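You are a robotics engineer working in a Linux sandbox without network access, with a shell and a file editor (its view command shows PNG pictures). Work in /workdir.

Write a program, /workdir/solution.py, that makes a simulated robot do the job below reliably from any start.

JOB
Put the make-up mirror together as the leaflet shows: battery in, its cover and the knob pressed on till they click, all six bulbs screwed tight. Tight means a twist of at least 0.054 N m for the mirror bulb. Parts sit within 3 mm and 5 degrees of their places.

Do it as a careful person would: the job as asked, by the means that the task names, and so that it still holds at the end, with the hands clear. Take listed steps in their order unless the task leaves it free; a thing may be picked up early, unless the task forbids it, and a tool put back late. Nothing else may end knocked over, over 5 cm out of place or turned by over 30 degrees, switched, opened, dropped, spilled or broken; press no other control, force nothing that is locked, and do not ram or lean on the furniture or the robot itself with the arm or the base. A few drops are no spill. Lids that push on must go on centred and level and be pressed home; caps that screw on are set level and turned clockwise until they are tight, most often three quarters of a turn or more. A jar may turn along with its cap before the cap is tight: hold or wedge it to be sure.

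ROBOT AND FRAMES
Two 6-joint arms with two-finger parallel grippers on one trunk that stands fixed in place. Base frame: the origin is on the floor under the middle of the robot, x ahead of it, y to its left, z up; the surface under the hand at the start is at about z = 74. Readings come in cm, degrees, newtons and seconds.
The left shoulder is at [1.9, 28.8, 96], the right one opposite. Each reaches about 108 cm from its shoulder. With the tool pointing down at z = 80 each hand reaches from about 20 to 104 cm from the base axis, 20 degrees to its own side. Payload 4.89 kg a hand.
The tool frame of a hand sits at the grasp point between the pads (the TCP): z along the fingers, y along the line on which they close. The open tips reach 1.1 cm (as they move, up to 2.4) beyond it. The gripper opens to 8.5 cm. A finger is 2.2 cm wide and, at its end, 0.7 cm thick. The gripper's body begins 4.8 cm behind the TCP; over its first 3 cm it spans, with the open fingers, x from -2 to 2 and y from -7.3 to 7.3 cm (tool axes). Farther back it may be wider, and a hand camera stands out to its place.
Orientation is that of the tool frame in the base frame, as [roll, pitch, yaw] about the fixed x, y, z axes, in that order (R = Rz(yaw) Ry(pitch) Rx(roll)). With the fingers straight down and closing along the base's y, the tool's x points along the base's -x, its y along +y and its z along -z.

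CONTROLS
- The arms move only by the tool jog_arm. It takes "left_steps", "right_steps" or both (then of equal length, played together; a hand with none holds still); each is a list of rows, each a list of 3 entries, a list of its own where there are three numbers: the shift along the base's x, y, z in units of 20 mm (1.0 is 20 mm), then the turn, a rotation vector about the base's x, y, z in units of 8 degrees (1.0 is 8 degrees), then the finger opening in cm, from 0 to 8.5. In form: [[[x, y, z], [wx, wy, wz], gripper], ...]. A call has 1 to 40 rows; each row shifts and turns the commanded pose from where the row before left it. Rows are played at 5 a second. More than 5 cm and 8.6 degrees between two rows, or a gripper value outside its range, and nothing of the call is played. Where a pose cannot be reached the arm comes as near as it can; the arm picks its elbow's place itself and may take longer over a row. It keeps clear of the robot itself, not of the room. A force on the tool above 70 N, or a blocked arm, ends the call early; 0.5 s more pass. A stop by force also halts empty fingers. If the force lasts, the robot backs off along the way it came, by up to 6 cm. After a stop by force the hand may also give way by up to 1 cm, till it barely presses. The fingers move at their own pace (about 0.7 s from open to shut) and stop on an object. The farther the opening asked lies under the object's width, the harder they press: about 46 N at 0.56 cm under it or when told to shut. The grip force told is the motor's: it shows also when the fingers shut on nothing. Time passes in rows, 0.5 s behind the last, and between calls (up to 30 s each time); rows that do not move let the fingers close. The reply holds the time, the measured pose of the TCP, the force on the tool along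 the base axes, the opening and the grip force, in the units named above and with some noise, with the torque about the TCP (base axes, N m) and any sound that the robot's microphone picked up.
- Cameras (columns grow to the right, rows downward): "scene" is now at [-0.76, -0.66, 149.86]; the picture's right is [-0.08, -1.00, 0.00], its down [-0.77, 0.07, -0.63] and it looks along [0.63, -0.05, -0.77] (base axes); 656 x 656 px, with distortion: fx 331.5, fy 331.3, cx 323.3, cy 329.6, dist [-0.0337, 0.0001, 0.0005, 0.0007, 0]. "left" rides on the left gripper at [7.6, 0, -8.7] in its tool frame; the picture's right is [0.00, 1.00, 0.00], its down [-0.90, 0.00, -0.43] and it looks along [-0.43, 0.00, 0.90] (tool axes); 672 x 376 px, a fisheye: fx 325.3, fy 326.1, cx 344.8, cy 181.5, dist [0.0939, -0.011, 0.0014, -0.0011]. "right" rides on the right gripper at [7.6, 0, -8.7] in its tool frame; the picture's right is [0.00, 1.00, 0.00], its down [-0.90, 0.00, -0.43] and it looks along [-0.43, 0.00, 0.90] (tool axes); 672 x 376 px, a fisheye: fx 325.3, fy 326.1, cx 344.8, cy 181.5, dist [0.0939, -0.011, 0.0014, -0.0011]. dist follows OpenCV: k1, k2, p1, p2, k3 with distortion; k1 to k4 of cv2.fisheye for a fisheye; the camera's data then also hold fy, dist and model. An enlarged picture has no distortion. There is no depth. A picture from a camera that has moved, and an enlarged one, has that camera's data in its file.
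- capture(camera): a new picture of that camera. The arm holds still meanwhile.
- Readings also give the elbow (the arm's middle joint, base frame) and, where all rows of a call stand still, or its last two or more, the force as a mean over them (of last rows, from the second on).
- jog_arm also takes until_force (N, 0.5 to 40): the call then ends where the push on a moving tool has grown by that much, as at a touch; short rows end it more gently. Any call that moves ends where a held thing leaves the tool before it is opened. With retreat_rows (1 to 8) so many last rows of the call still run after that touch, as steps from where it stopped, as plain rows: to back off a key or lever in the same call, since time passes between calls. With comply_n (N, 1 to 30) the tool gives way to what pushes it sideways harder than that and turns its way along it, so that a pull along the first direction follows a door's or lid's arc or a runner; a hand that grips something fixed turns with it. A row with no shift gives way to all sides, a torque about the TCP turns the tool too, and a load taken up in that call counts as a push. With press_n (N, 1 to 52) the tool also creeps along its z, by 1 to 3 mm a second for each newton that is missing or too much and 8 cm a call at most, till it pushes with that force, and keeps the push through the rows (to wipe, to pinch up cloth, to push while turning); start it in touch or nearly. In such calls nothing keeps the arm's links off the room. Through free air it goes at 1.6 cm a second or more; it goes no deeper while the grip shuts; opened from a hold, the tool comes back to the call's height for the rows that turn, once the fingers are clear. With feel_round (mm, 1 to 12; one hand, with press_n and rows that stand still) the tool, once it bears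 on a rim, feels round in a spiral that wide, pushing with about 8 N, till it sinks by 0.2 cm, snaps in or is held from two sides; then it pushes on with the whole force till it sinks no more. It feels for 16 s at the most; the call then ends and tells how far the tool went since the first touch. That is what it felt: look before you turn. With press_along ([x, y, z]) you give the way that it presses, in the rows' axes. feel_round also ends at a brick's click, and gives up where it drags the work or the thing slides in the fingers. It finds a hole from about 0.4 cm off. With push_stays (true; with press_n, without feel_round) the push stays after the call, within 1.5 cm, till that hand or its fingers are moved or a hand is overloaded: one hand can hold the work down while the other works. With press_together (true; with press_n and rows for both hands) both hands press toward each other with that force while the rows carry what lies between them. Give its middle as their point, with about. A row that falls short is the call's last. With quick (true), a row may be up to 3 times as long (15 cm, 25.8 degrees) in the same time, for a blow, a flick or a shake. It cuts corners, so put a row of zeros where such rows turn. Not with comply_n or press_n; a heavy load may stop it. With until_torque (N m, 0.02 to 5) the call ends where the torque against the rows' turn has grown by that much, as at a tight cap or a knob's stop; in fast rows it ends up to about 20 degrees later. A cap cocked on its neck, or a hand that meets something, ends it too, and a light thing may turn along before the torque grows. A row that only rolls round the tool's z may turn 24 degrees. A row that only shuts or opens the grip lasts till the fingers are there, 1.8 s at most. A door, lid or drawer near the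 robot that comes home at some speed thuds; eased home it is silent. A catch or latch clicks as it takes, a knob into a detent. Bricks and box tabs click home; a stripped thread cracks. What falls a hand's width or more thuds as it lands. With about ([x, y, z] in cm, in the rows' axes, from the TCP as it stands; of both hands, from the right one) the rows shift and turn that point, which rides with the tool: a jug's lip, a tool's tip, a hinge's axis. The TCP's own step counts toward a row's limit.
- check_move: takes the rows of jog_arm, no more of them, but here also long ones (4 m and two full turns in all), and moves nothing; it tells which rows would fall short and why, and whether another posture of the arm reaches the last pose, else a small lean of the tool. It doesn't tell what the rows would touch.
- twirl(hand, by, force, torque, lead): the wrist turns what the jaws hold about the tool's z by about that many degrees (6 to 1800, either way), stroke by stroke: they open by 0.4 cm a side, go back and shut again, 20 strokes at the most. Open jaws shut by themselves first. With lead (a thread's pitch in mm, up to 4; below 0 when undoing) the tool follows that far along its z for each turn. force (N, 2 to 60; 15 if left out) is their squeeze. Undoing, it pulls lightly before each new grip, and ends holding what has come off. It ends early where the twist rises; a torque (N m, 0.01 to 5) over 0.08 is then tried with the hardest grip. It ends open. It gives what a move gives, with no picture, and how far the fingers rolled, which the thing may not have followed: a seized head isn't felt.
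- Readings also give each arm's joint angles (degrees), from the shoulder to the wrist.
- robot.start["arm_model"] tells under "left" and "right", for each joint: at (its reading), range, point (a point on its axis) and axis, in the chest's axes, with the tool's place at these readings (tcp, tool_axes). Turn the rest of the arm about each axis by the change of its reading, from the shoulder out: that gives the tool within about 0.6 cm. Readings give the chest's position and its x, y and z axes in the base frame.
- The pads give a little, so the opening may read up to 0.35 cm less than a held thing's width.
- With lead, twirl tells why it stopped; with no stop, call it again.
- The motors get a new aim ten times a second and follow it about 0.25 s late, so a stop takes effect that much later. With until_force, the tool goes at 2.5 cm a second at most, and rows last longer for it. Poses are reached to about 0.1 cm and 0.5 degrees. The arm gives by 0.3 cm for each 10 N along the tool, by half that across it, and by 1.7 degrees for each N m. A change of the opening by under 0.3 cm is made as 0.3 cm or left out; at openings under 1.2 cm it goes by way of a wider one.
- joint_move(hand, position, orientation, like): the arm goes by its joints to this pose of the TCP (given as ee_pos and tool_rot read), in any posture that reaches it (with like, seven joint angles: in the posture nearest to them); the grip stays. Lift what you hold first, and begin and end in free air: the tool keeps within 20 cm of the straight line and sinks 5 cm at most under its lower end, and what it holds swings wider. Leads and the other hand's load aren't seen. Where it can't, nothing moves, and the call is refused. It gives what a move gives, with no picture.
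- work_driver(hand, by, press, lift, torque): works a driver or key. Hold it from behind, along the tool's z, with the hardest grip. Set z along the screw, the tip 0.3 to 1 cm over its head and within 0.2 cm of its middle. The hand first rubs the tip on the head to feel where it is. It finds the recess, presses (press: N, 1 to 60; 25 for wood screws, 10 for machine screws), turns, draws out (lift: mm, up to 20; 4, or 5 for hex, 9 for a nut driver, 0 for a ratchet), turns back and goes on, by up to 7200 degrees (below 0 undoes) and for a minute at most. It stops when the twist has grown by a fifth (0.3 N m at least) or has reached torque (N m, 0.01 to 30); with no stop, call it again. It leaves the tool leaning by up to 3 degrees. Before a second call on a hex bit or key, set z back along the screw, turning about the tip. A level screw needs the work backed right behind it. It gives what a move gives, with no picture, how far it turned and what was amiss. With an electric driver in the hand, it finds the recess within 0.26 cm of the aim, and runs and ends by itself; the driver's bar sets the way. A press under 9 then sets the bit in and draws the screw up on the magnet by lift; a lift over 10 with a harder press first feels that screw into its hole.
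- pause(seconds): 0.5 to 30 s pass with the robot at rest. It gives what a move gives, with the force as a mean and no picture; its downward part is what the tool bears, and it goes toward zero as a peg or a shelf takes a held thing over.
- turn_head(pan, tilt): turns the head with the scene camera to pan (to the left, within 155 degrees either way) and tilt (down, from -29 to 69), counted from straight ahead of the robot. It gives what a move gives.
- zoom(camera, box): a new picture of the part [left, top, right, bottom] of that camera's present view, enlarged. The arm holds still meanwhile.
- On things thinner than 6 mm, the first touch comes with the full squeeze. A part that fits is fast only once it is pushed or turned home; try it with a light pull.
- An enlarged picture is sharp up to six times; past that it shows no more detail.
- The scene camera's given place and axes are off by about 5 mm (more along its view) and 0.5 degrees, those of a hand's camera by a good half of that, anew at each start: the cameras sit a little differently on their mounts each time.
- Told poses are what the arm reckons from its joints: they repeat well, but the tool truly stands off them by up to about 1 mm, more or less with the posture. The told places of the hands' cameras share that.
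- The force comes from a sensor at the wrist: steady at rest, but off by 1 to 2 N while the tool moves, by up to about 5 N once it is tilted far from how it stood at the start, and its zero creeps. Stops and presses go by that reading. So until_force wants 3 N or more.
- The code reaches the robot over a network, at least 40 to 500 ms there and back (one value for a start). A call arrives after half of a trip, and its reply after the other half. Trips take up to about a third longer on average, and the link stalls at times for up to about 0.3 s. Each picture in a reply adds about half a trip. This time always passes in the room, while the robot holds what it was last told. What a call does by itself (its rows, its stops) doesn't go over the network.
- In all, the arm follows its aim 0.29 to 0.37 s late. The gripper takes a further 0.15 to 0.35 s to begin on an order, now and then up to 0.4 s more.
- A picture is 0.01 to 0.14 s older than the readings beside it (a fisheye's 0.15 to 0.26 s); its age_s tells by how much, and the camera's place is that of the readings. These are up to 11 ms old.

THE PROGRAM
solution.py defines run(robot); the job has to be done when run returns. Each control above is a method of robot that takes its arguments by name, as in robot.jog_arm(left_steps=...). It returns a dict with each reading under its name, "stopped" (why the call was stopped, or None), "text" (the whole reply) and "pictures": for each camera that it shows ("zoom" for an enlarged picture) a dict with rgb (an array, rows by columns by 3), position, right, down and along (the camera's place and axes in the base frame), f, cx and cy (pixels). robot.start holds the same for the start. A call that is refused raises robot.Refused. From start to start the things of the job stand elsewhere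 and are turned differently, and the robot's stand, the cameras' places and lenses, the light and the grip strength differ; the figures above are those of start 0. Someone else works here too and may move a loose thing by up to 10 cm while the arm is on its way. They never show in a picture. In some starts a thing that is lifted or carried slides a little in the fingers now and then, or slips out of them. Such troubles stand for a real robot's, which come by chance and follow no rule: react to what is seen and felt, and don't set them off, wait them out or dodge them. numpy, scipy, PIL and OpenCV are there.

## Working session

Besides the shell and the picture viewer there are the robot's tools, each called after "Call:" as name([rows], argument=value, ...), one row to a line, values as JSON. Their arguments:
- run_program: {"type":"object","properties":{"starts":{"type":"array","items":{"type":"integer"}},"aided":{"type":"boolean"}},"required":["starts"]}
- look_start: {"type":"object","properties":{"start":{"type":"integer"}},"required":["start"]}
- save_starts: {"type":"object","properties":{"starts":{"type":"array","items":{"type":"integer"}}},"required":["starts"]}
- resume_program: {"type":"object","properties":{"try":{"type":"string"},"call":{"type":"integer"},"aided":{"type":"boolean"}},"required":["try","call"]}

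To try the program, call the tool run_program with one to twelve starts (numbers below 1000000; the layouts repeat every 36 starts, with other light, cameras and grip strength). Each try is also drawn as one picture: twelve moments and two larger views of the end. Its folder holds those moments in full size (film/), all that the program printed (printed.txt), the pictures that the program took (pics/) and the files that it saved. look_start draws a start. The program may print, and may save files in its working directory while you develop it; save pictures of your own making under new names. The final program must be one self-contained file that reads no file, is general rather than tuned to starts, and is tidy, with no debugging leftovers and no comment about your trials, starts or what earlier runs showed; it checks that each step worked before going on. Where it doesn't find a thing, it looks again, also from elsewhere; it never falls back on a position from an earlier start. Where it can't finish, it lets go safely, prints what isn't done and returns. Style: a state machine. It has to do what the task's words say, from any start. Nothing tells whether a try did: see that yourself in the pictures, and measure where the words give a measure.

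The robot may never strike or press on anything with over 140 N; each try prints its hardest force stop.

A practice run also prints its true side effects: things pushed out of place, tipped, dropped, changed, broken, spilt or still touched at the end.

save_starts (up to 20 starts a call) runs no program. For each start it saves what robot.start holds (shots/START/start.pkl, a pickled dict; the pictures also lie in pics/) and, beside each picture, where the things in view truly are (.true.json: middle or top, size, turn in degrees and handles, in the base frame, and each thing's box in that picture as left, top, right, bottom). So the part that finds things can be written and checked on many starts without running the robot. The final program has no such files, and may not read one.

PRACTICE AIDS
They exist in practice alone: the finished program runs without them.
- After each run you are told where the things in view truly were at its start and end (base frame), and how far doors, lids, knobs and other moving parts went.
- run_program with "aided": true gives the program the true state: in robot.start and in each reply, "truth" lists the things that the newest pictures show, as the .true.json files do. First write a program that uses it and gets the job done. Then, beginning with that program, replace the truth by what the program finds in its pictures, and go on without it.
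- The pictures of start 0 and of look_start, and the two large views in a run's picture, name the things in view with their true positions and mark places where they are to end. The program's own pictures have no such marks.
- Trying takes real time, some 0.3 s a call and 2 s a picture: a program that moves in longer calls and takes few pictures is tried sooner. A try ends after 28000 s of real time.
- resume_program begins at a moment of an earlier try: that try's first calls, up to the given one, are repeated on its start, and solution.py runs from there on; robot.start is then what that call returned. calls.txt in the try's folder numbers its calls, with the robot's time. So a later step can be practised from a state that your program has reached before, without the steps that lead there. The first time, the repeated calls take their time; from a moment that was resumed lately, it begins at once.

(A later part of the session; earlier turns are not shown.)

View /workdir/v1.png

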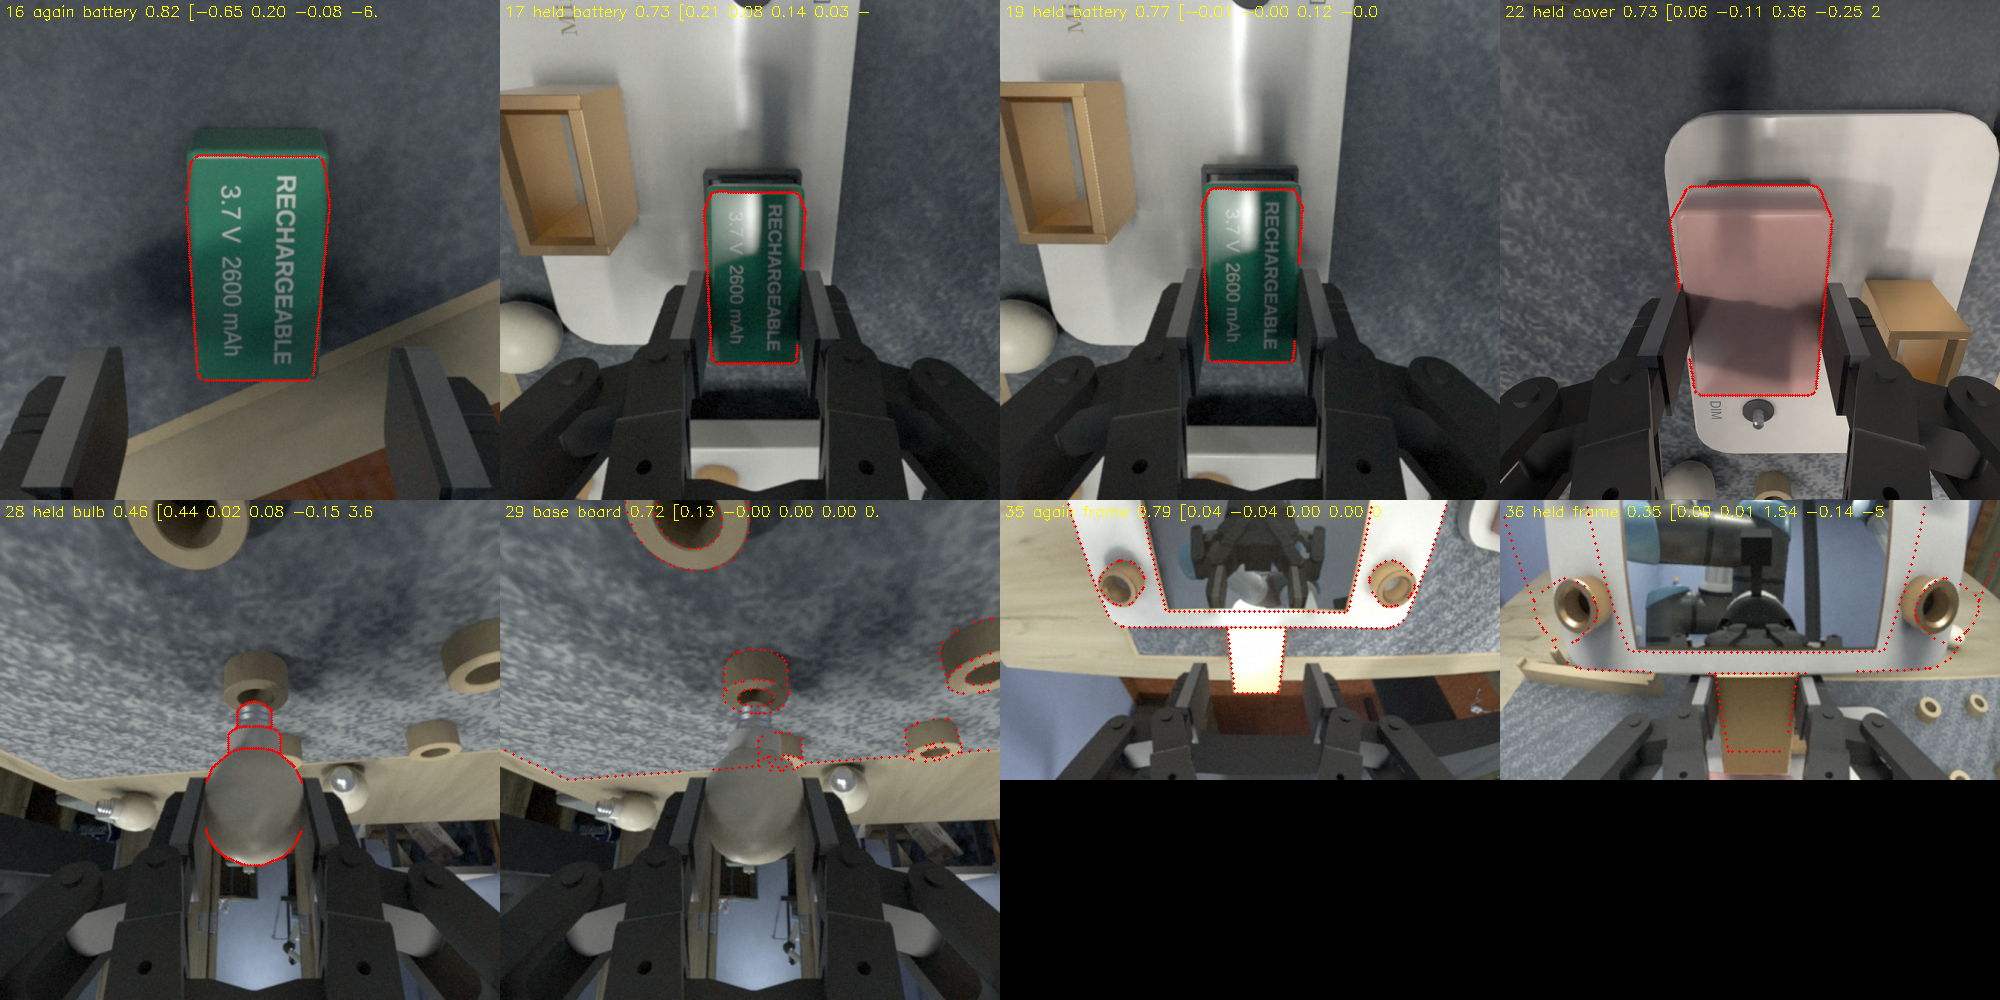

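```bash
cd /workdir; ls dev dev/src runs; wc -l dev/src/*; cat dev/src/a_geom.py dev/src/b_kit.py
```

```text
dev:
base0.py
build.sh
cal.pkl
collect.py
e1.py
e2.py
e3.py
e4.py
kin0.py
lay.py
lib.py
note.py
pp.sh
rect.py
resume.py
sh.py
shapefit.py
sheet.py
show.py
src
t_a.py
t_f1.py
t_f2.py
t_f3.py
t_g.py
t_kin.py
t_p2.py
t_plan.py
t_v1.py
t_v2.py
t_v3.py
t_v4.py
t_v5.py
t_v6.py
t_v7.py
truthscene.py
x0.py
x1.py

dev/src:
a_geom.py
b_kit.py
c_plan.py
d_see.py
da_find.py
e_arms.py
f_work.py
g_job.py

runs:
002_start0
003_start0
004_start2
005_start2
006_start2
007_start12
008_start13
009_start0
009_start13
010_start1
010_start11
010_start12
010_start16
010_start2
010_start3
010_start4
010_start5
010_start6
010_start9
011_start9
012_start9
  329 dev/src/a_geom.py
  112 dev/src/b_kit.py
  209 dev/src/c_plan.py
  345 dev/src/d_see.py
  136 dev/src/da_find.py
  111 dev/src/e_arms.py
  353 dev/src/f_work.py
   39 dev/src/g_job.py
 1634 total
"""Puts the make-up mirror together: battery, cover, knob, frame and six bulbs.

Lengths are in cm, angles in degrees, poses are 4 x 4 matrices in the base frame.
"""
from dataclasses import dataclass, field
from itertools import product

import cv2
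import numpy as np
from scipy.sparse.csgraph import dijkstra
from scipy.spatial import ConvexHull
from scipy.spatial.transform import Rotation

HANDS = ('left', 'right')
OTHER = {'left': 'right', 'right': 'left'}
X, Y, Z = np.eye(3)


# ---------------------------------------------------------------- poses

def unit(v):
    v = np.asarray(v, float)
    return v / np.maximum(np.linalg.norm(v, axis=-1, keepdims=True), 1e-12)


def motion(delta):
    """Pose from a shift and a rotation vector; takes one or many."""
    delta = np.asarray(delta, float)
    T = np.zeros(delta.shape[:-1] + (4, 4))
    T[..., :3, :3] = Rotation.from_rotvec(delta[..., 3:], degrees=True).as_matrix()
    T[..., :3, 3] = delta[..., :3]
    T[..., 3, 3] = 1
    return T


def shift(x, y, z):
    return motion([x, y, z, 0, 0, 0])


def turn(axis, angle):
    return motion(np.r_[0, 0, 0, np.multiply(axis, angle)])


def pose_of(point, z_axis, x_hint):
    z = unit(z_axis)
    x = unit(x_hint - z * np.dot(x_hint, z))
    T = shift(*point)
    T[:3, :3] = np.c_[x, np.cross(z, x), z]
    return T


def inverse(T):
    return np.linalg.inv(T)


def moved(T, points):
    """Points given in the frame T, in the frame that T is given in."""
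    return np.asarray(points, float) @ np.swapaxes(T[..., :3, :3], -1, -2) + (
        T[:3, 3] if T.ndim == 2 else T[..., None, :3, 3])


def step_between(A, B):
    """Shift and rotation vector, along the base axes, that lead from A to B."""
    spin = Rotation.from_matrix(B[..., :3, :3] @ np.swapaxes(A[..., :3, :3], -1, -2))
    return np.concatenate([B[..., :3, 3] - A[..., :3, 3], spin.as_rotvec(degrees=True)], -1)


def stepped(T, step):
    out = motion(step) @ shift(*-T[:3, 3]) @ T
    out[..., :3, 3] += T[:3, 3]
    return out


def distance(A, B):
    return float(np.linalg.norm(A[:3, 3] - B[:3, 3]))


def angle_between(u, v):
    return float(np.degrees(np.arccos(np.clip(unit(u) @ unit(v), -1, 1))))


def yaw_of(T):
    return float(np.degrees(np.arctan2(T[1, 0], T[0, 0])))


# ---------------------------------------------------------------- the arms

SIDE = {'left': -1.0, 'right': 1.0}
SHOULDER = {'left': np.array([6.0, 42.0, 96.0]), 'right': np.array([6.0, -42.0, 96.0])}
UPPER_ARM, FOREARM, WRIST_OFFSET, WRIST_LINK, TOOL_LENGTH = 42.5, 39.2, 13.4, 10.0, 24.2
JOINT_RANGE = np.array([[-170, 170], [-95, 112], [2, 164], [-66, 273], [-170, 170], [-175, 175]], float)
# Fine work keeps away from the joints' ends and from the stretched elbow.
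WORK_RANGE = np.array([[-130, 130], [-85, 106], [16, 162], [-60, 267], [-164, 164], [-168, 168]], float)
PARKS = [np.array([a, -24.0, 82.0, 64.0, 90.0, a]) for a in (-20.0, 10.0, -55.0, 35.0)]


def arm_axes(hand, swing):
    """Directions along and across the plane in which the arm folds."""
    zero = np.zeros_like(swing)
    return (np.stack([np.cos(swing), SIDE[hand] * np.sin(swing), zero], -1),
            np.stack([-np.sin(swing), SIDE[hand] * np.cos(swing), zero], -1))


def in_plane(ahead, pitch):
    return np.sin(pitch)[:, None] * ahead + np.cos(pitch)[:, None] * Z


def forward(hand, q):
    """Tool poses for rows of joint angles, and the two ends of each of the arm's links."""
    swing, lift, bend, nod, wag, roll = np.radians(np.atleast_2d(q)).T
    ahead, across = arm_axes(hand, swing)
    pitch = lift + bend - nod + np.pi / 2
    shoulder = np.broadcast_to(SHOULDER[hand], ahead.shape)
    elbow = shoulder + UPPER_ARM * in_plane(ahead, lift)
    wrist = elbow + FOREARM * in_plane(ahead, lift + bend)
    link = in_plane(ahead, pitch)
    knee = wrist + WRIST_OFFSET * across
    centre = knee + WRIST_LINK * link
    z = np.cos(wag)[:, None] * across + np.sin(wag)[:, None] * in_plane(ahead, pitch + np.pi / 2)
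    x = -np.cos(roll)[:, None] * link - SIDE[hand] * np.sin(roll)[:, None] * np.cross(z, link)
    T = np.zeros((len(z), 4, 4))
    T[:, :3] = np.stack([x, np.cross(z, x), z, centre + TOOL_LENGTH * z], -1)
    T[:, 3, 3] = 1
    links = [(shoulder - 12 * Z, shoulder + 2 * Z),
             (shoulder + 3.8 * across, shoulder + 15.8 * across),
             (shoulder + 13.8 * across, elbow + 13.8 * across),
             (elbow + 2.7 * across, elbow + 14.7 * across),
             (elbow + 0.7 * across, wrist + 0.7 * across),
             (wrist - 1.3 * across, wrist + 12.7 * across),
             (knee - link, centre + link),
             (centre - z, centre + 9 * z)]
    return T, links


def backward(hand, T, wrist_sign):
    """Joint angles for many tool poses with the wrist bent one way; NaN where out of reach."""
    T = np.reshape(T, (-1, 4, 4))
    z = T[:, :3, 2]
    centre = T[:, :3, 3] - TOOL_LENGTH * z - SHOULDER[hand]
    with np.errstate(invalid='ignore'):
        swing = (np.arctan2(SIDE[hand] * centre[:, 1], centre[:, 0])
                 - np.arcsin(WRIST_OFFSET / np.hypot(centre[:, 0], centre[:, 1])))
        ahead, across = arm_axes(hand, swing)
        wag = wrist_sign * np.arccos(np.clip((z * across).sum(1), -1, 1))
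        pitch = np.arctan2(wrist_sign * (z * ahead).sum(1), wrist_sign * z[:, 2]) - np.pi / 2
        out = (centre * ahead).sum(1) - WRIST_LINK * np.sin(pitch)
        up = centre[:, 2] - WRIST_LINK * np.cos(pitch)
        bend = np.arccos((out ** 2 + up ** 2 - UPPER_ARM ** 2 - FOREARM ** 2) / (2 * UPPER_ARM * FOREARM))
    lift = np.arctan2(out, up) - np.arctan2(FOREARM * np.sin(bend), UPPER_ARM + FOREARM * np.cos(bend))
    link = in_plane(ahead, pitch)
    x = T[:, :3, 0]
    roll = np.arctan2(-SIDE[hand] * (x * np.cross(z, link)).sum(1), -(x * link).sum(1))
    q = np.degrees(np.stack([swing, lift, bend, lift + bend + np.pi / 2 - pitch, wag, roll], -1))
    q[:, 3] = (q[:, 3] + 76) % 360 - 76
    return q


def within(q, limits):
    return ((q >= limits[:, 0]) & (q <= limits[:, 1])).all(-1)


def tip_reach(opening):
    """How far the fingertips stand out beyond the TCP."""
    return np.sqrt(5.75 ** 2 - (opening / 2 - 0.55) ** 2) - 3.3


LINK_RADII = (6.0, 6.0, 5.0, 5.5, 3.8, 4.0, 4.0, 4.0)
LINK_BALLS = (3, 3, 9, 3, 10, 4, 4, 4)
LINK_OF_BALL = np.repeat(np.arange(8), LINK_BALLS)
BALL_RADII = np.repeat(LINK_RADII, LINK_BALLS)


def link_balls(links):
    return np.concatenate([a[:, None] + np.linspace(0, 1, n)[:, None] * (b - a)[:, None]
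                           for (a, b), n in zip(links, LINK_BALLS)], 1)


def gripper_balls(opening):
    """Balls (x, y, z, radius) in the tool frame that wrap fingers, body and camera."""
    tip, pad = tip_reach(opening), opening / 2
    finger = [(x, pad + 0.36, tip - back, 0.52) for x in (-0.75, 0, 0.75) for back in (0.36, 1.2)]
    finger += [(x, pad + 0.65, tip - 2.3, 0.85) for x in (-0.5, 0.5)]
    finger += [(x, pad + 1.1, tip - 3.9, 1.25) for x in (-0.7, 0.7)]
    finger += [(0, pad + 2.3, tip - 4.3, 1.15), (0, pad / 2 + 4.15, tip / 2 - 5.65, 1.3),
               (0, 5.9, -7.0, 1.4), (0, 2.2, -7.0, 2.5), (-4.3, 1.0, -9.2, 1.8), (8.0, 0.9, -9.5, 2.5)]
    body = [(0, 0, -10.0, 4.35), (0, 0, -13.0, 4.35), (-4.3, 0, -11.0, 1.8),
            (7.6, 0, -11.0, 2.5), (5.2, 0, -12.0, 1.6)]
    finger = np.array(finger)
    return np.vstack([finger, finger * [1, -1, 1, 1], body])


# ---------------------------------------------------------------- keeping clear

def block(centre, size, radius=0.0):
    """A box with rounded edges: its pose, the half sizes of its core and the rounding."""
    return shift(*centre), np.maximum(np.divide(size, 2.0) - radius, 0), radius


def placed(T, blocks):
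    return [(T @ pose, half, radius) for pose, half, radius in blocks]


def balls_of(blocks):
    """Balls that stand for blocks while they are carried."""
    balls = []
    for pose, half, radius in blocks:
        grid = [np.linspace(-h, h, int(np.ceil(h / 1.6)) + 1) for h in half]
        balls += [(*point, radius + 0.1) for point in moved(pose, list(product(*grid)))]
    return np.array(balls)


def block_gaps(points, blocks):
    """Distance from each point to the nearest of the blocks."""
    flat = points.reshape(-1, 3).astype(np.float32)
    gaps = np.full(len(flat), np.inf, np.float32)
    for pose, half, radius in blocks:
        over = np.abs((flat - pose[:3, 3].astype(np.float32)) @ pose[:3, :3].astype(np.float32))
        over -= half.astype(np.float32)
        inside = np.minimum(np.maximum(np.maximum(over[:, 0], over[:, 1]), over[:, 2]), 0)
        np.maximum(over, 0, out=over)
        np.minimum(gaps, np.sqrt(np.einsum('ij,ij->i', over, over)) + inside - np.float32(radius), out=gaps)
    return gaps.reshape(points.shape[:-1])


def ball_gap(a, a_radii, b, b_radii):
    """Smallest gap between two sets of balls, for each row of the first."""
    squares = (a * a).sum(-1)[..., :, None] + (b * b).sum(-1)[..., None, :] - 2 * a @ np.swapaxes(b, -1, -2)
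    return (np.sqrt(np.maximum(squares, 0)) - a_radii[:, None] - b_radii).min((-1, -2))


ROBOT_BLOCKS = [block((1.5, 0, 70), (29, 112, 19.6)), block((-9.5, 0, 115), (11, 11, 80), 5.5),
                block((-5, 0, 152), (22, 22, 16), 6)]


class Space:
    """The room that one arm has, with the other arm standing still."""

    def __init__(self, hand, blocks, other_q, opening, load=()):
        self.hand, self.blocks = hand, ROBOT_BLOCKS + blocks
        self.tool = np.vstack([gripper_balls(opening), *([balls_of(load)] if load else [])])
        T, links = forward(OTHER[hand], other_q)
        gripper = gripper_balls(8.5)
        self.other = np.vstack([link_balls(links)[0], moved(T[0], gripper[:, :3])])
        self.other_radii = np.r_[BALL_RADII, gripper[:, 3]]

    def gaps(self, q):
        """Spare room at each row of joint angles; below zero the arm comes too close."""
        T, links = forward(self.hand, q)
        arm = link_balls(links)
        balls = np.concatenate([arm, moved(T, self.tool[:, :3])], 1)
        radii = np.r_[BALL_RADII, self.tool[:, 3]]
        link = np.r_[LINK_OF_BALL, np.full(len(self.tool), 8)]

        def own(near, far):
            return ball_gap(balls[:, near], radii[near], balls[:, far], radii[far])

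        free = link >= 2
        room = block_gaps(balls[:, free], self.blocks) - (radii + 1.6 * (link < 8))[free]
        return np.min([room.min(1), own(link >= 5, link <= 2) - 3.3,
                       own(link == 8, (link == 3) | (link == 4)) - 2.0,
                       ball_gap(balls, radii, self.other, self.other_radii) - 3.5], 0)

    def rate(self, stations, wrist_sign):
        """For sequences of tool poses (n, k, 4, 4): the least spare room, and the joint angles."""
        n, k = stations.shape[:2]
        q = backward(self.hand, stations, wrist_sign).reshape(n, k, 6)
        with np.errstate(invalid='ignore'):
            good = (within(q, WORK_RANGE) & (np.abs(q[..., 4]) > 7)).all(1)
            good &= (np.abs(np.diff(q, axis=1)) < 60).all((1, 2))
        room = np.full(n, -np.inf)
        for i in range(k):
            if good.any():
                gaps = self.gaps(q[good, i])
                room[good] = gaps if i == 0 else np.minimum(room[good], gaps)
                good &= room >= 0
        return room, q

    def route(self, start, goal):
        """Joint angles to pass through, in straight lines, from start to goal; None if there is no way."""
        ends = np.array([start, goal])
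        end_room = np.minimum(self.gaps(ends) - 0.15, 1.0)
        if self.line_is_free(start, goal, end_room):
            return ends
        rng = np.random.default_rng(0)
        for spread in (12, 28, 50):
            nodes = np.vstack([ends, self.waypoints(ends, spread, rng)])
            room = np.r_[end_room, np.ones(len(nodes) - 2)]
            tcp = forward(self.hand, nodes)[0][:, :3, 3]
            cost = (np.linalg.norm((nodes[:, None] - nodes) * [1, 1, 1, 0.5, 0.5, 0.3], axis=-1)
                    + np.linalg.norm(tcp[:, None] - tcp, axis=-1) + 4)
            known = set()
            for _ in range(400):
                length, before = dijkstra(cost, indices=1, return_predecessors=True)
                if not np.isfinite(length[0]):
                    break
                chain = [0]
                while chain[-1] != 1:
                    chain.append(before[chain[-1]])
                for i, j in zip(chain, chain[1:]):
                    if (i, j) not in known and not self.line_is_free(nodes[i], nodes[j], room[[i, j]]):
                        cost[i, j] = cost[j, i] = np.inf
                        break
                    known.add((i, j))
                else:
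                    return nodes[chain]
        return None

    def waypoints(self, ends, spread, rng):
        """Free postures above and behind the two ends, and around the line between them."""
        found = [PARKS[0]]
        for q, T in zip(ends, forward(self.hand, ends)[0]):
            near = [shift(0, 0, up) @ T @ shift(0, 0, -back) for up in (0, 4, 10, 22) for back in (0, 5, 12)]
            found += list(backward(self.hand, np.array(near[1:]), np.sign(q[4])))
        share = rng.uniform(0, 1, (120, 1)) + rng.normal(0, spread / 100, (120, 6))
        around = ends[0] + np.clip(share, 0, 1) * (ends[1] - ends[0])
        around += rng.normal(0, spread, (120, 6)) * [0.6, 0.5, 0.6, 1, 1, 1] - [0, spread / 3, 0, 0, 0, 0]
        nodes = np.vstack([found, around])
        with np.errstate(invalid='ignore'):
            nodes = nodes[within(nodes, WORK_RANGE) & (np.abs(nodes[:, 4]) > 16)]
        return nodes[self.gaps(nodes) > 1.2][:70]

    def line_is_free(self, a, b, end_room):
        travel = np.abs(b - a) @ [1.5, 1.4, 1.0, 0.5, 0.4, 0.25]
        share = np.linspace(0, 1, int(travel / 2.0) + 3)
        # The room asked for grows from what the ends have to a full centimetre.
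        wanted = np.minimum(np.minimum(end_room[0] + 0.08 * travel * share,
                                       end_room[1] + 0.08 * travel * (1 - share)), 1.0)
        q = a + share[:, None] * (b - a)
        return all((self.gaps(q[part]) >= wanted[part]).all() for part in (slice(2, None, 5), slice(None)))


# ---------------------------------------------------------------- the kit
# Board: origin on its top under the foot, x to the right, y to the back.
# Foot: origin in the middle of its top face.  Frame: origin in the middle of its body, z out of the glass.
# Bulb: origin in the middle of the globe, z away from the thread.  Other parts: origin in their middle.

TABLE_Z, BOARD_Z = 74.0, 74.8
FOOT_HEIGHT = 1.6
BOARD_MIDDLE, BOARD_SIZE = np.array([-1.0, -4.0]), np.array([72.0, 32.0])
RINGS = [(x, y) for y in (6.5, -2.0) for x in (15.5, 23.0, 30.5)]
RING_HEIGHT = 1.4
SOCKETS = [(x, y) for y in (-7.8, 0.0, 7.8) for x in (-7.6, 7.6)]
SOCKET_MOUTH = 2.1
BULB_TIP, BULB_COLLAR = 3.65, 2.45
SIZE = {'battery': (6.2, 3.2, 2.0), 'cover': (7.75, 4.7, 2.5), 'knob': (2.6, 2.6, 1.7)}
FOOT_ON_BOARD = shift(0, 0, FOOT_HEIGHT)
FRAME_IN_CRADLE = shift(-24.5, -1.0, 3.3)
SEAT = {'battery': shift(-4, -3, 1.0), 'cover': shift(-4, -3, 1.25), 'knob': shift(6, -3, 1.15),
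        'frame': shift(0, 3.5, 18.5) @ turn(X, 90)}
LEAFLET_FACE = shift(0, -9.3, 0) @ turn(X, 60)
STEM_WIDTH = 4.0

BLOCKS = {
    'board': [block((*BOARD_MIDDLE, -5), (*BOARD_SIZE, 10)), block((0, 0, -10.8), (400, 400, 20)),
              block((0, 70, 60), (400, 44, 200)), block((-90, 40, 60), (50, 140, 200)),
              block((-24.5, -1, 1.6), (23, 22, 3.2))]
    + [block((-24.5 + x, -13.1, 1.6), (1.6, 1.2, 3.2)) for x in (-5.3, 5.3)]
    + [block((x, y, 0), (2.5, 2.5, 2 * RING_HEIGHT + 0.3), 0.9) for x, y in RINGS],
    'foot': [block((0, 0, -0.8), (20, 13.5, 1.6), 0.6), block((0, 3.5, 1.8), (5.3, 3.0, 3.6)),
             block((-4, -3, 0.4), (7, 3.9, 0.8)), block((6, -3, 0.5), (0.6, 0.6, 1.0))],
    'frame': [block((0, 0, 0), (20, 23, 1.8), 0.3), block((0, -15, 0), (STEM_WIDTH, 7, 1.8))]
    + [block((x, y, 1.3), (2.4, 2.4, 1.6), 0.8) for x, y in SOCKETS],
    'leaflet': placed(LEAFLET_FACE, [block((0, 14.85, -1.4), (42.8, 30.2, 3.2)), block((0, 10, -4), (42.8, 20, 8))])
    + [block((0, 6, 10), (42.8, 8, 20)), block((0, 7, 13.2), (42.8, 3.4, 26.5))],
    'battery': [block((0, 0, 0), SIZE['battery'], 0.2)],
    'cover': [block((0, 0, 0), SIZE['cover'], 0.2)],
    'knob': [block((0, 0, 0), SIZE['knob'], 0.7)],
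    'bulb': [block((0, 0, 0), (3.4, 3.4, 4.2), 1.7), block((0, 0, -2.0), (1.9, 1.9, 1.9), 0.95),
             block((0, 0, -3.0), (1.3, 1.3, 1.3), 0.65)],
}
# Ways of turning a part that leave it the same.
SAME = {'battery': [turn(Z, a) for a in (0, 180)], 'cover': [turn(Z, a) for a in (0, 180)],
        'knob': [turn(Z, a) for a in range(0, 360, 20)], 'bulb': [turn(Z, a) for a in range(0, 360, 15)],
        'frame': [np.eye(4)], 'foot': [np.eye(4)]}


@dataclass(eq=False)
class Thing:
    kind: str
    pose: np.ndarray
    place: object = None    # None while loose, else 'seat', ('ring', index) or ('socket', index)
    fast: bool = False
    failures: int = 0


@dataclass
class Grasp:
    tool: np.ndarray        # the tool's pose in the part's frame
    width: float
    dislike: float


def pinch(point, down, across, tilt, width, beyond, dislike):
    """Pads closing along `across` on `point`, the tips `beyond` it, the fingers tilted off `down`."""
    tool = pose_of(point, down, np.cross(across, down)) @ turn(Y, tilt)
    return Grasp(tool @ shift(0, 0, beyond - tip_reach(width)), width, dislike)


def flat_grasps(kind, tips_above_bottom, sides):
    """Grasps from above that leave the part's lower rim free."""
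    grasps = []
    for (across, width, dislike), tilt, higher in product(sides, (0, -12, 12, -25, 25), (0, 0.35)):
        lowest = tips_above_bottom + higher - SIZE[kind][2] / 2
        point = (0, 0, lowest + 1.1 * abs(np.sin(np.radians(tilt))))
        grasps.append(pinch(point, -Z, across, tilt, width, 0, dislike + abs(tilt) / 30 + 2 * higher))
    return grasps


def lying_bulb_grasps(bulb):
    """Grasps of the globe from above; those slanting toward the thread can stand the bulb up."""
    side = unit(np.cross(bulb[2, :3], Z))
    grasps = []
    for slant, lean, beyond in product((40, 32, 48, 56, 64, 90, 115), (0, -15, 15, -30, 30), (1.0, 0.65)):
        across = turn(Z, lean)[:3, :3] @ side
        dislike = abs(slant - 42) / 40 + abs(lean) / 30 + (1 - beyond)
        grasps.append(pinch((0, 0, 0), -Z, across, -slant, 3.4, beyond, dislike))
        if slant > 50:
            grasps.append(pinch((0, 0, 0), -Z, -across, slant, 3.4, beyond, dislike + 2))
    return grasps


def grasps_for(thing):
    ways = lambda axis, width, dislike: [(axis, width, dislike), (-axis, width, dislike)]
    if thing.kind == 'battery':
        return flat_grasps('battery', 1.05, ways(Y, 3.2, 0) + ways(X, 6.2, 1))
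    if thing.kind == 'cover':
        return flat_grasps('cover', 1.05, ways(Y, 4.7, 0))
    if thing.kind == 'knob':
        return flat_grasps('knob', 0.45, [(T[:3, 0], 2.6, 0) for T in SAME['knob']])
    if thing.kind == 'frame':
        return [pinch((0, -13.3, 0), -Z, X, -tilt, STEM_WIDTH, beyond, abs(tilt - 15) / 20 + (1.4 - beyond))
                for tilt in (15, 20, 8, 0, -10, -20, -30) for beyond in (1.4, 0.6, 0.35)]
    if thing.kind == 'foot':
        return [pinch((0, 3.5, 1.8), -Z, way * X, tilt, 5.3, 0.6, abs(tilt) / 30)
                for way in (1, -1) for tilt in (0, -15, 15)]
    if thing.pose[2, 2] > 0.9:
        return [Grasp(T @ AXIAL_GRASP, 3.4, 0) for T in SAME['bulb']]
    return lying_bulb_grasps(thing.pose)


AXIAL_GRASP = pinch((0, 0, 0), -Z, Y, 0, 3.4, 2.0, 0).tool
```

```bash
cd /workdir; cat dev/src/c_plan.py
```

```text
# ---------------------------------------------------------------- choosing arm, grasp and posture

JAW_PLAY = 1.5          # how much wider than a part the jaws open
LOOK_BACK = 5.5         # how far behind a grasp the hand stops to look
LIFT = 2.5
FRAME_DROPS = (0.3, 0.9, 1.5)   # heights over its seat at which the frame may be let go


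@dataclass
class Goal:
    """Where a part is to go: its pose when let go, and how far above that it is lined up."""
    pose: np.ndarray
    place: object = None
    hover: float = 2.0
    dislike: float = 0.0


@dataclass
class Transfer:
    hand: str
    park: np.ndarray
    grasp: Grasp
    pick_sign: float
    goal: Goal
    put_sign: float
    cost: float


@dataclass
class Screwing:
    hand: str
    park: np.ndarray
    sign: float
    rolls: tuple        # the range of the last joint in which the hand is clear
    room: float


def opening_for(grasp):
    return min(grasp.width + JAW_PLAY, 8.5)


def pick_stations(tools):
    return np.stack([tools, tools @ shift(0, 0, -2.5), tools @ shift(0, 0, -LOOK_BACK)], 1)


def put_stations(tools, hover):
    raised = tools.copy()
    raised[:, 2, 3] += hover
    return np.stack([tools, raised, tools @ shift(0, 0, -3.5)], 1)


def socket_pose(frame, index):
    """Pose of a bulb whose tip just reaches the socket's mouth."""
    return frame @ shift(*SOCKETS[index], SOCKET_MOUTH + BULB_TIP)


class Scene:
    """What is known of the things on the table, and what the arms can do among them."""

    def __init__(self):
        self.things = []

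    def every(self, kind):
        return [thing for thing in self.things if thing.kind == kind]

    def one(self, kind):
        return next(iter(self.every(kind)), None)

    def blocks(self, *without):
        return [b for thing in self.things if thing not in without for b in placed(thing.pose, BLOCKS[thing.kind])]

    def blockers(self, *without):
        return [(thing.pose, SHAPE[thing.kind]) for thing in self.things if thing not in without]

    def ring_pose(self, index):
        return self.one('board').pose @ shift(*RINGS[index], RING_HEIGHT + BULB_COLLAR)

    def free_rings(self):
        taken = [bulb.place for bulb in self.every('bulb')]
        return [i for i in range(len(RINGS)) if ('ring', i) not in taken
                and self.has_room('bulb', self.ring_pose(i), 0.2, self.one('board'))]

    def has_room(self, kind, pose, gap, *without):
        balls = balls_of(placed(pose, BLOCKS[kind]))
        return (block_gaps(balls[:, :3], self.blocks(*without)) - balls[:, 3]).min() > gap

    def seat_goals(self, thing):
        seat = self.one('foot').pose @ SEAT[thing.kind]
        if thing.kind == 'frame':
            return [Goal(shift(0, 0, drop) @ seat, 'seat', 4.8 - drop, drop) for drop in FRAME_DROPS]
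        return [Goal(seat @ T, 'seat', 2.6) for T in SAME[thing.kind]]

    def ring_goals(self, rings):
        return [Goal(self.ring_pose(i) @ T, ('ring', i), 2.2) for i in rings for T in SAME['bulb']]

    def postures(self, hand, park, blocks, opening, stations):
        """Best spare room, wrist sign and first joint angles for each sequence of tool poses."""
        space = Space(hand, blocks, park, opening)
        room, q = space.rate(stations, 1.0)
        sign = np.ones(len(room))
        rest = np.flatnonzero(room < 0)
        if len(rest):
            room[rest], q[rest] = space.rate(stations[rest], -1.0)
            sign[rest] = -1
        return room, sign, q[:, 0]

    def transfer(self, thing, goals, hands=HANDS, source=None, parks=PARKS[:1], grasps=None):
        """The best way for one hand to take a thing to one of the goals, or None."""
        if not goals:
            return None
        source = thing.pose if source is None else source
        grasps = grasps or grasps_for(Thing(thing.kind, source))
        blocks = self.blocks(thing)
        best = None
        for park, hand, width in product(parks, hands, sorted({grasp.width for grasp in grasps})):
            if best and park is not best.park:
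                break
            group = [grasp for grasp in grasps if grasp.width == width]
            opening = opening_for(group[0])
            tools = np.array([grasp.tool for grasp in group])
            room, sign, q = self.postures(hand, park, blocks, opening, pick_stations(source @ tools))
            cost = np.array([grasp.dislike for grasp in group]) + strain(room, sign, q)
            order = [i for i in np.argsort(cost) if room[i] >= 0]
            for first in range(0, len(order), 6):
                if best and best.cost < cost[order[first]] + 0.3:
                    break
                pairs = list(product(order[first:first + 6], goals))
                index = np.array([i for i, _ in pairs])
                puts = np.array([goal.pose for _, goal in pairs]) @ tools[index]
                stations = put_stations(puts, np.array([goal.hover for _, goal in pairs]))
                put_room, put_sign, put_q = self.postures(hand, park, blocks, opening, stations)
                total = (cost[index] + strain(put_room, put_sign, put_q) + [goal.dislike for _, goal in pairs]
                         + np.nan_to_num(np.abs(put_q - q[index])) @ np.array([3, 3, 3, 2, 2, 1.5]) / 1000)
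                k = int(np.argmin(total))
                if np.isfinite(total[k]) and (best is None or total[k] < best.cost):
                    best = Transfer(hand, park, group[index[k]], sign[index[k]], pairs[k][1], put_sign[k], total[k])
        return best

    def resting_places(self, thing):
        """Free level places on the board and the table, each with the part turned in several ways."""
        board = self.one('board').pose
        height, lying = {'bulb': (1.7, turn(X, 90)), 'frame': (0.9, np.eye(4))}.get(
            thing.kind, (SIZE.get(thing.kind, (0, 0, 0))[2] / 2, np.eye(4)))
        outline = balls_of(placed(lying, BLOCKS[thing.kind]))[:, :3]
        spots = [(x, y, 0) for x in range(-10, 31, 8) for y in (-14, -10.5)]
        spots += [(x, y, TABLE_Z - BOARD_Z) for x in (41, 48) for y in range(-12, 19, 7)]
        for (x, y, z), angle in product(spots, range(0, 360, 45)):
            pose = shift(x, y, z + height) @ turn(Z, angle) @ lying
            points = moved(shift(x, y, 0) @ turn(Z, angle), outline)[:, :2]
            on_board = (np.abs(points - BOARD_MIDDLE) < BOARD_SIZE / 2 - 0.5).all()
            if (on_board if z == 0 else points[:, 0].min() > 36.5) and self.has_room(
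                    thing.kind, board @ shift(0, 0, 1.0) @ pose, 0.5, thing):
                yield board @ pose

    def relay(self, thing, goals, hands=HANDS):
        """A transfer to a resting place from which one of the hands can take the thing to a goal."""
        places = sorted(self.resting_places(thing), key=lambda pose: distance(pose, thing.pose))
        grasps = grasps_for(thing)
        for first in range(0, len(places), 16):
            batch = [Goal(pose) for pose in places[first:first + 16]]
            if thing.kind == 'bulb':
                batch = [Goal(aligned_roll(goal.pose, thing.pose)) for goal in batch]
            while batch:
                step = self.transfer(thing, batch, grasps=grasps)
                if step is None:
                    break
                if self.transfer(thing, goals, hands, source=step.goal.pose):
                    return step
                batch = [goal for goal in batch if goal is not step.goal]
        return None

    def screwing(self, frame, index, hands=HANDS, parks=PARKS):
        """The hand and posture with the most room to turn a bulb into a socket, or None."""
        rolls = np.arange(-165, 166, 15.0)
        bulb = socket_pose(frame, index)
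        others = [thing for thing in self.every('bulb') if thing.place == ('socket', index)]
        blocks = self.blocks(self.one('frame'), *others) + placed(frame, BLOCKS['frame'])
        options = []
        for park, hand, sign in product(parks, hands, (-1.0, 1.0)):
            if options and options[-1].room > 1.5 and park is not options[-1].park:
                break
            tool = bulb @ AXIAL_GRASP
            now = backward(hand, tool, sign)[0, 5]
            if np.isnan(now):
                continue
            tools = np.array([tool @ turn(Z, SIDE[hand] * (roll - now)) for roll in rolls])
            stations = np.stack([tools @ shift(0, 0, z) for z in (-1.0, 1.2)], 1)
            room, _ = Space(hand, blocks, park, 3.4 + JAW_PLAY).rate(stations, sign)
            runs = [run for run in np.split(np.arange(len(rolls)), np.flatnonzero(np.diff(room >= 0)) + 1)
                    if room[run[0]] >= 0 and len(run) >= 9]
            if runs:
                run = max(runs, key=len)
                options.append(Screwing(hand, park, sign, (rolls[run[0]], rolls[run[-1]]), len(run) / 12))
                options.sort(key=lambda option: option.room)
        return options[-1] if options else None


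def aligned_roll(pose, bulb):
    """The pose of a lying bulb, rolled so that the same side stays on top as on `bulb`."""
    rolled = [np.degrees(np.arctan2(T[2, 1], T[2, 0])) for T in (pose, bulb)]
    return pose @ turn(Z, rolled[0] - rolled[1])


def strain(room, sign, q):
    """How little a posture is liked: for lack of room, a flipped wrist or a stretched elbow."""
    cost = 3 * np.clip(0.4 - room, 0, 0.4) + 0.3 * (sign < 0) + np.clip(40 - np.nan_to_num(q[:, 2]), 0, 40) / 30
    return np.where(room >= 0, cost, np.inf)
```

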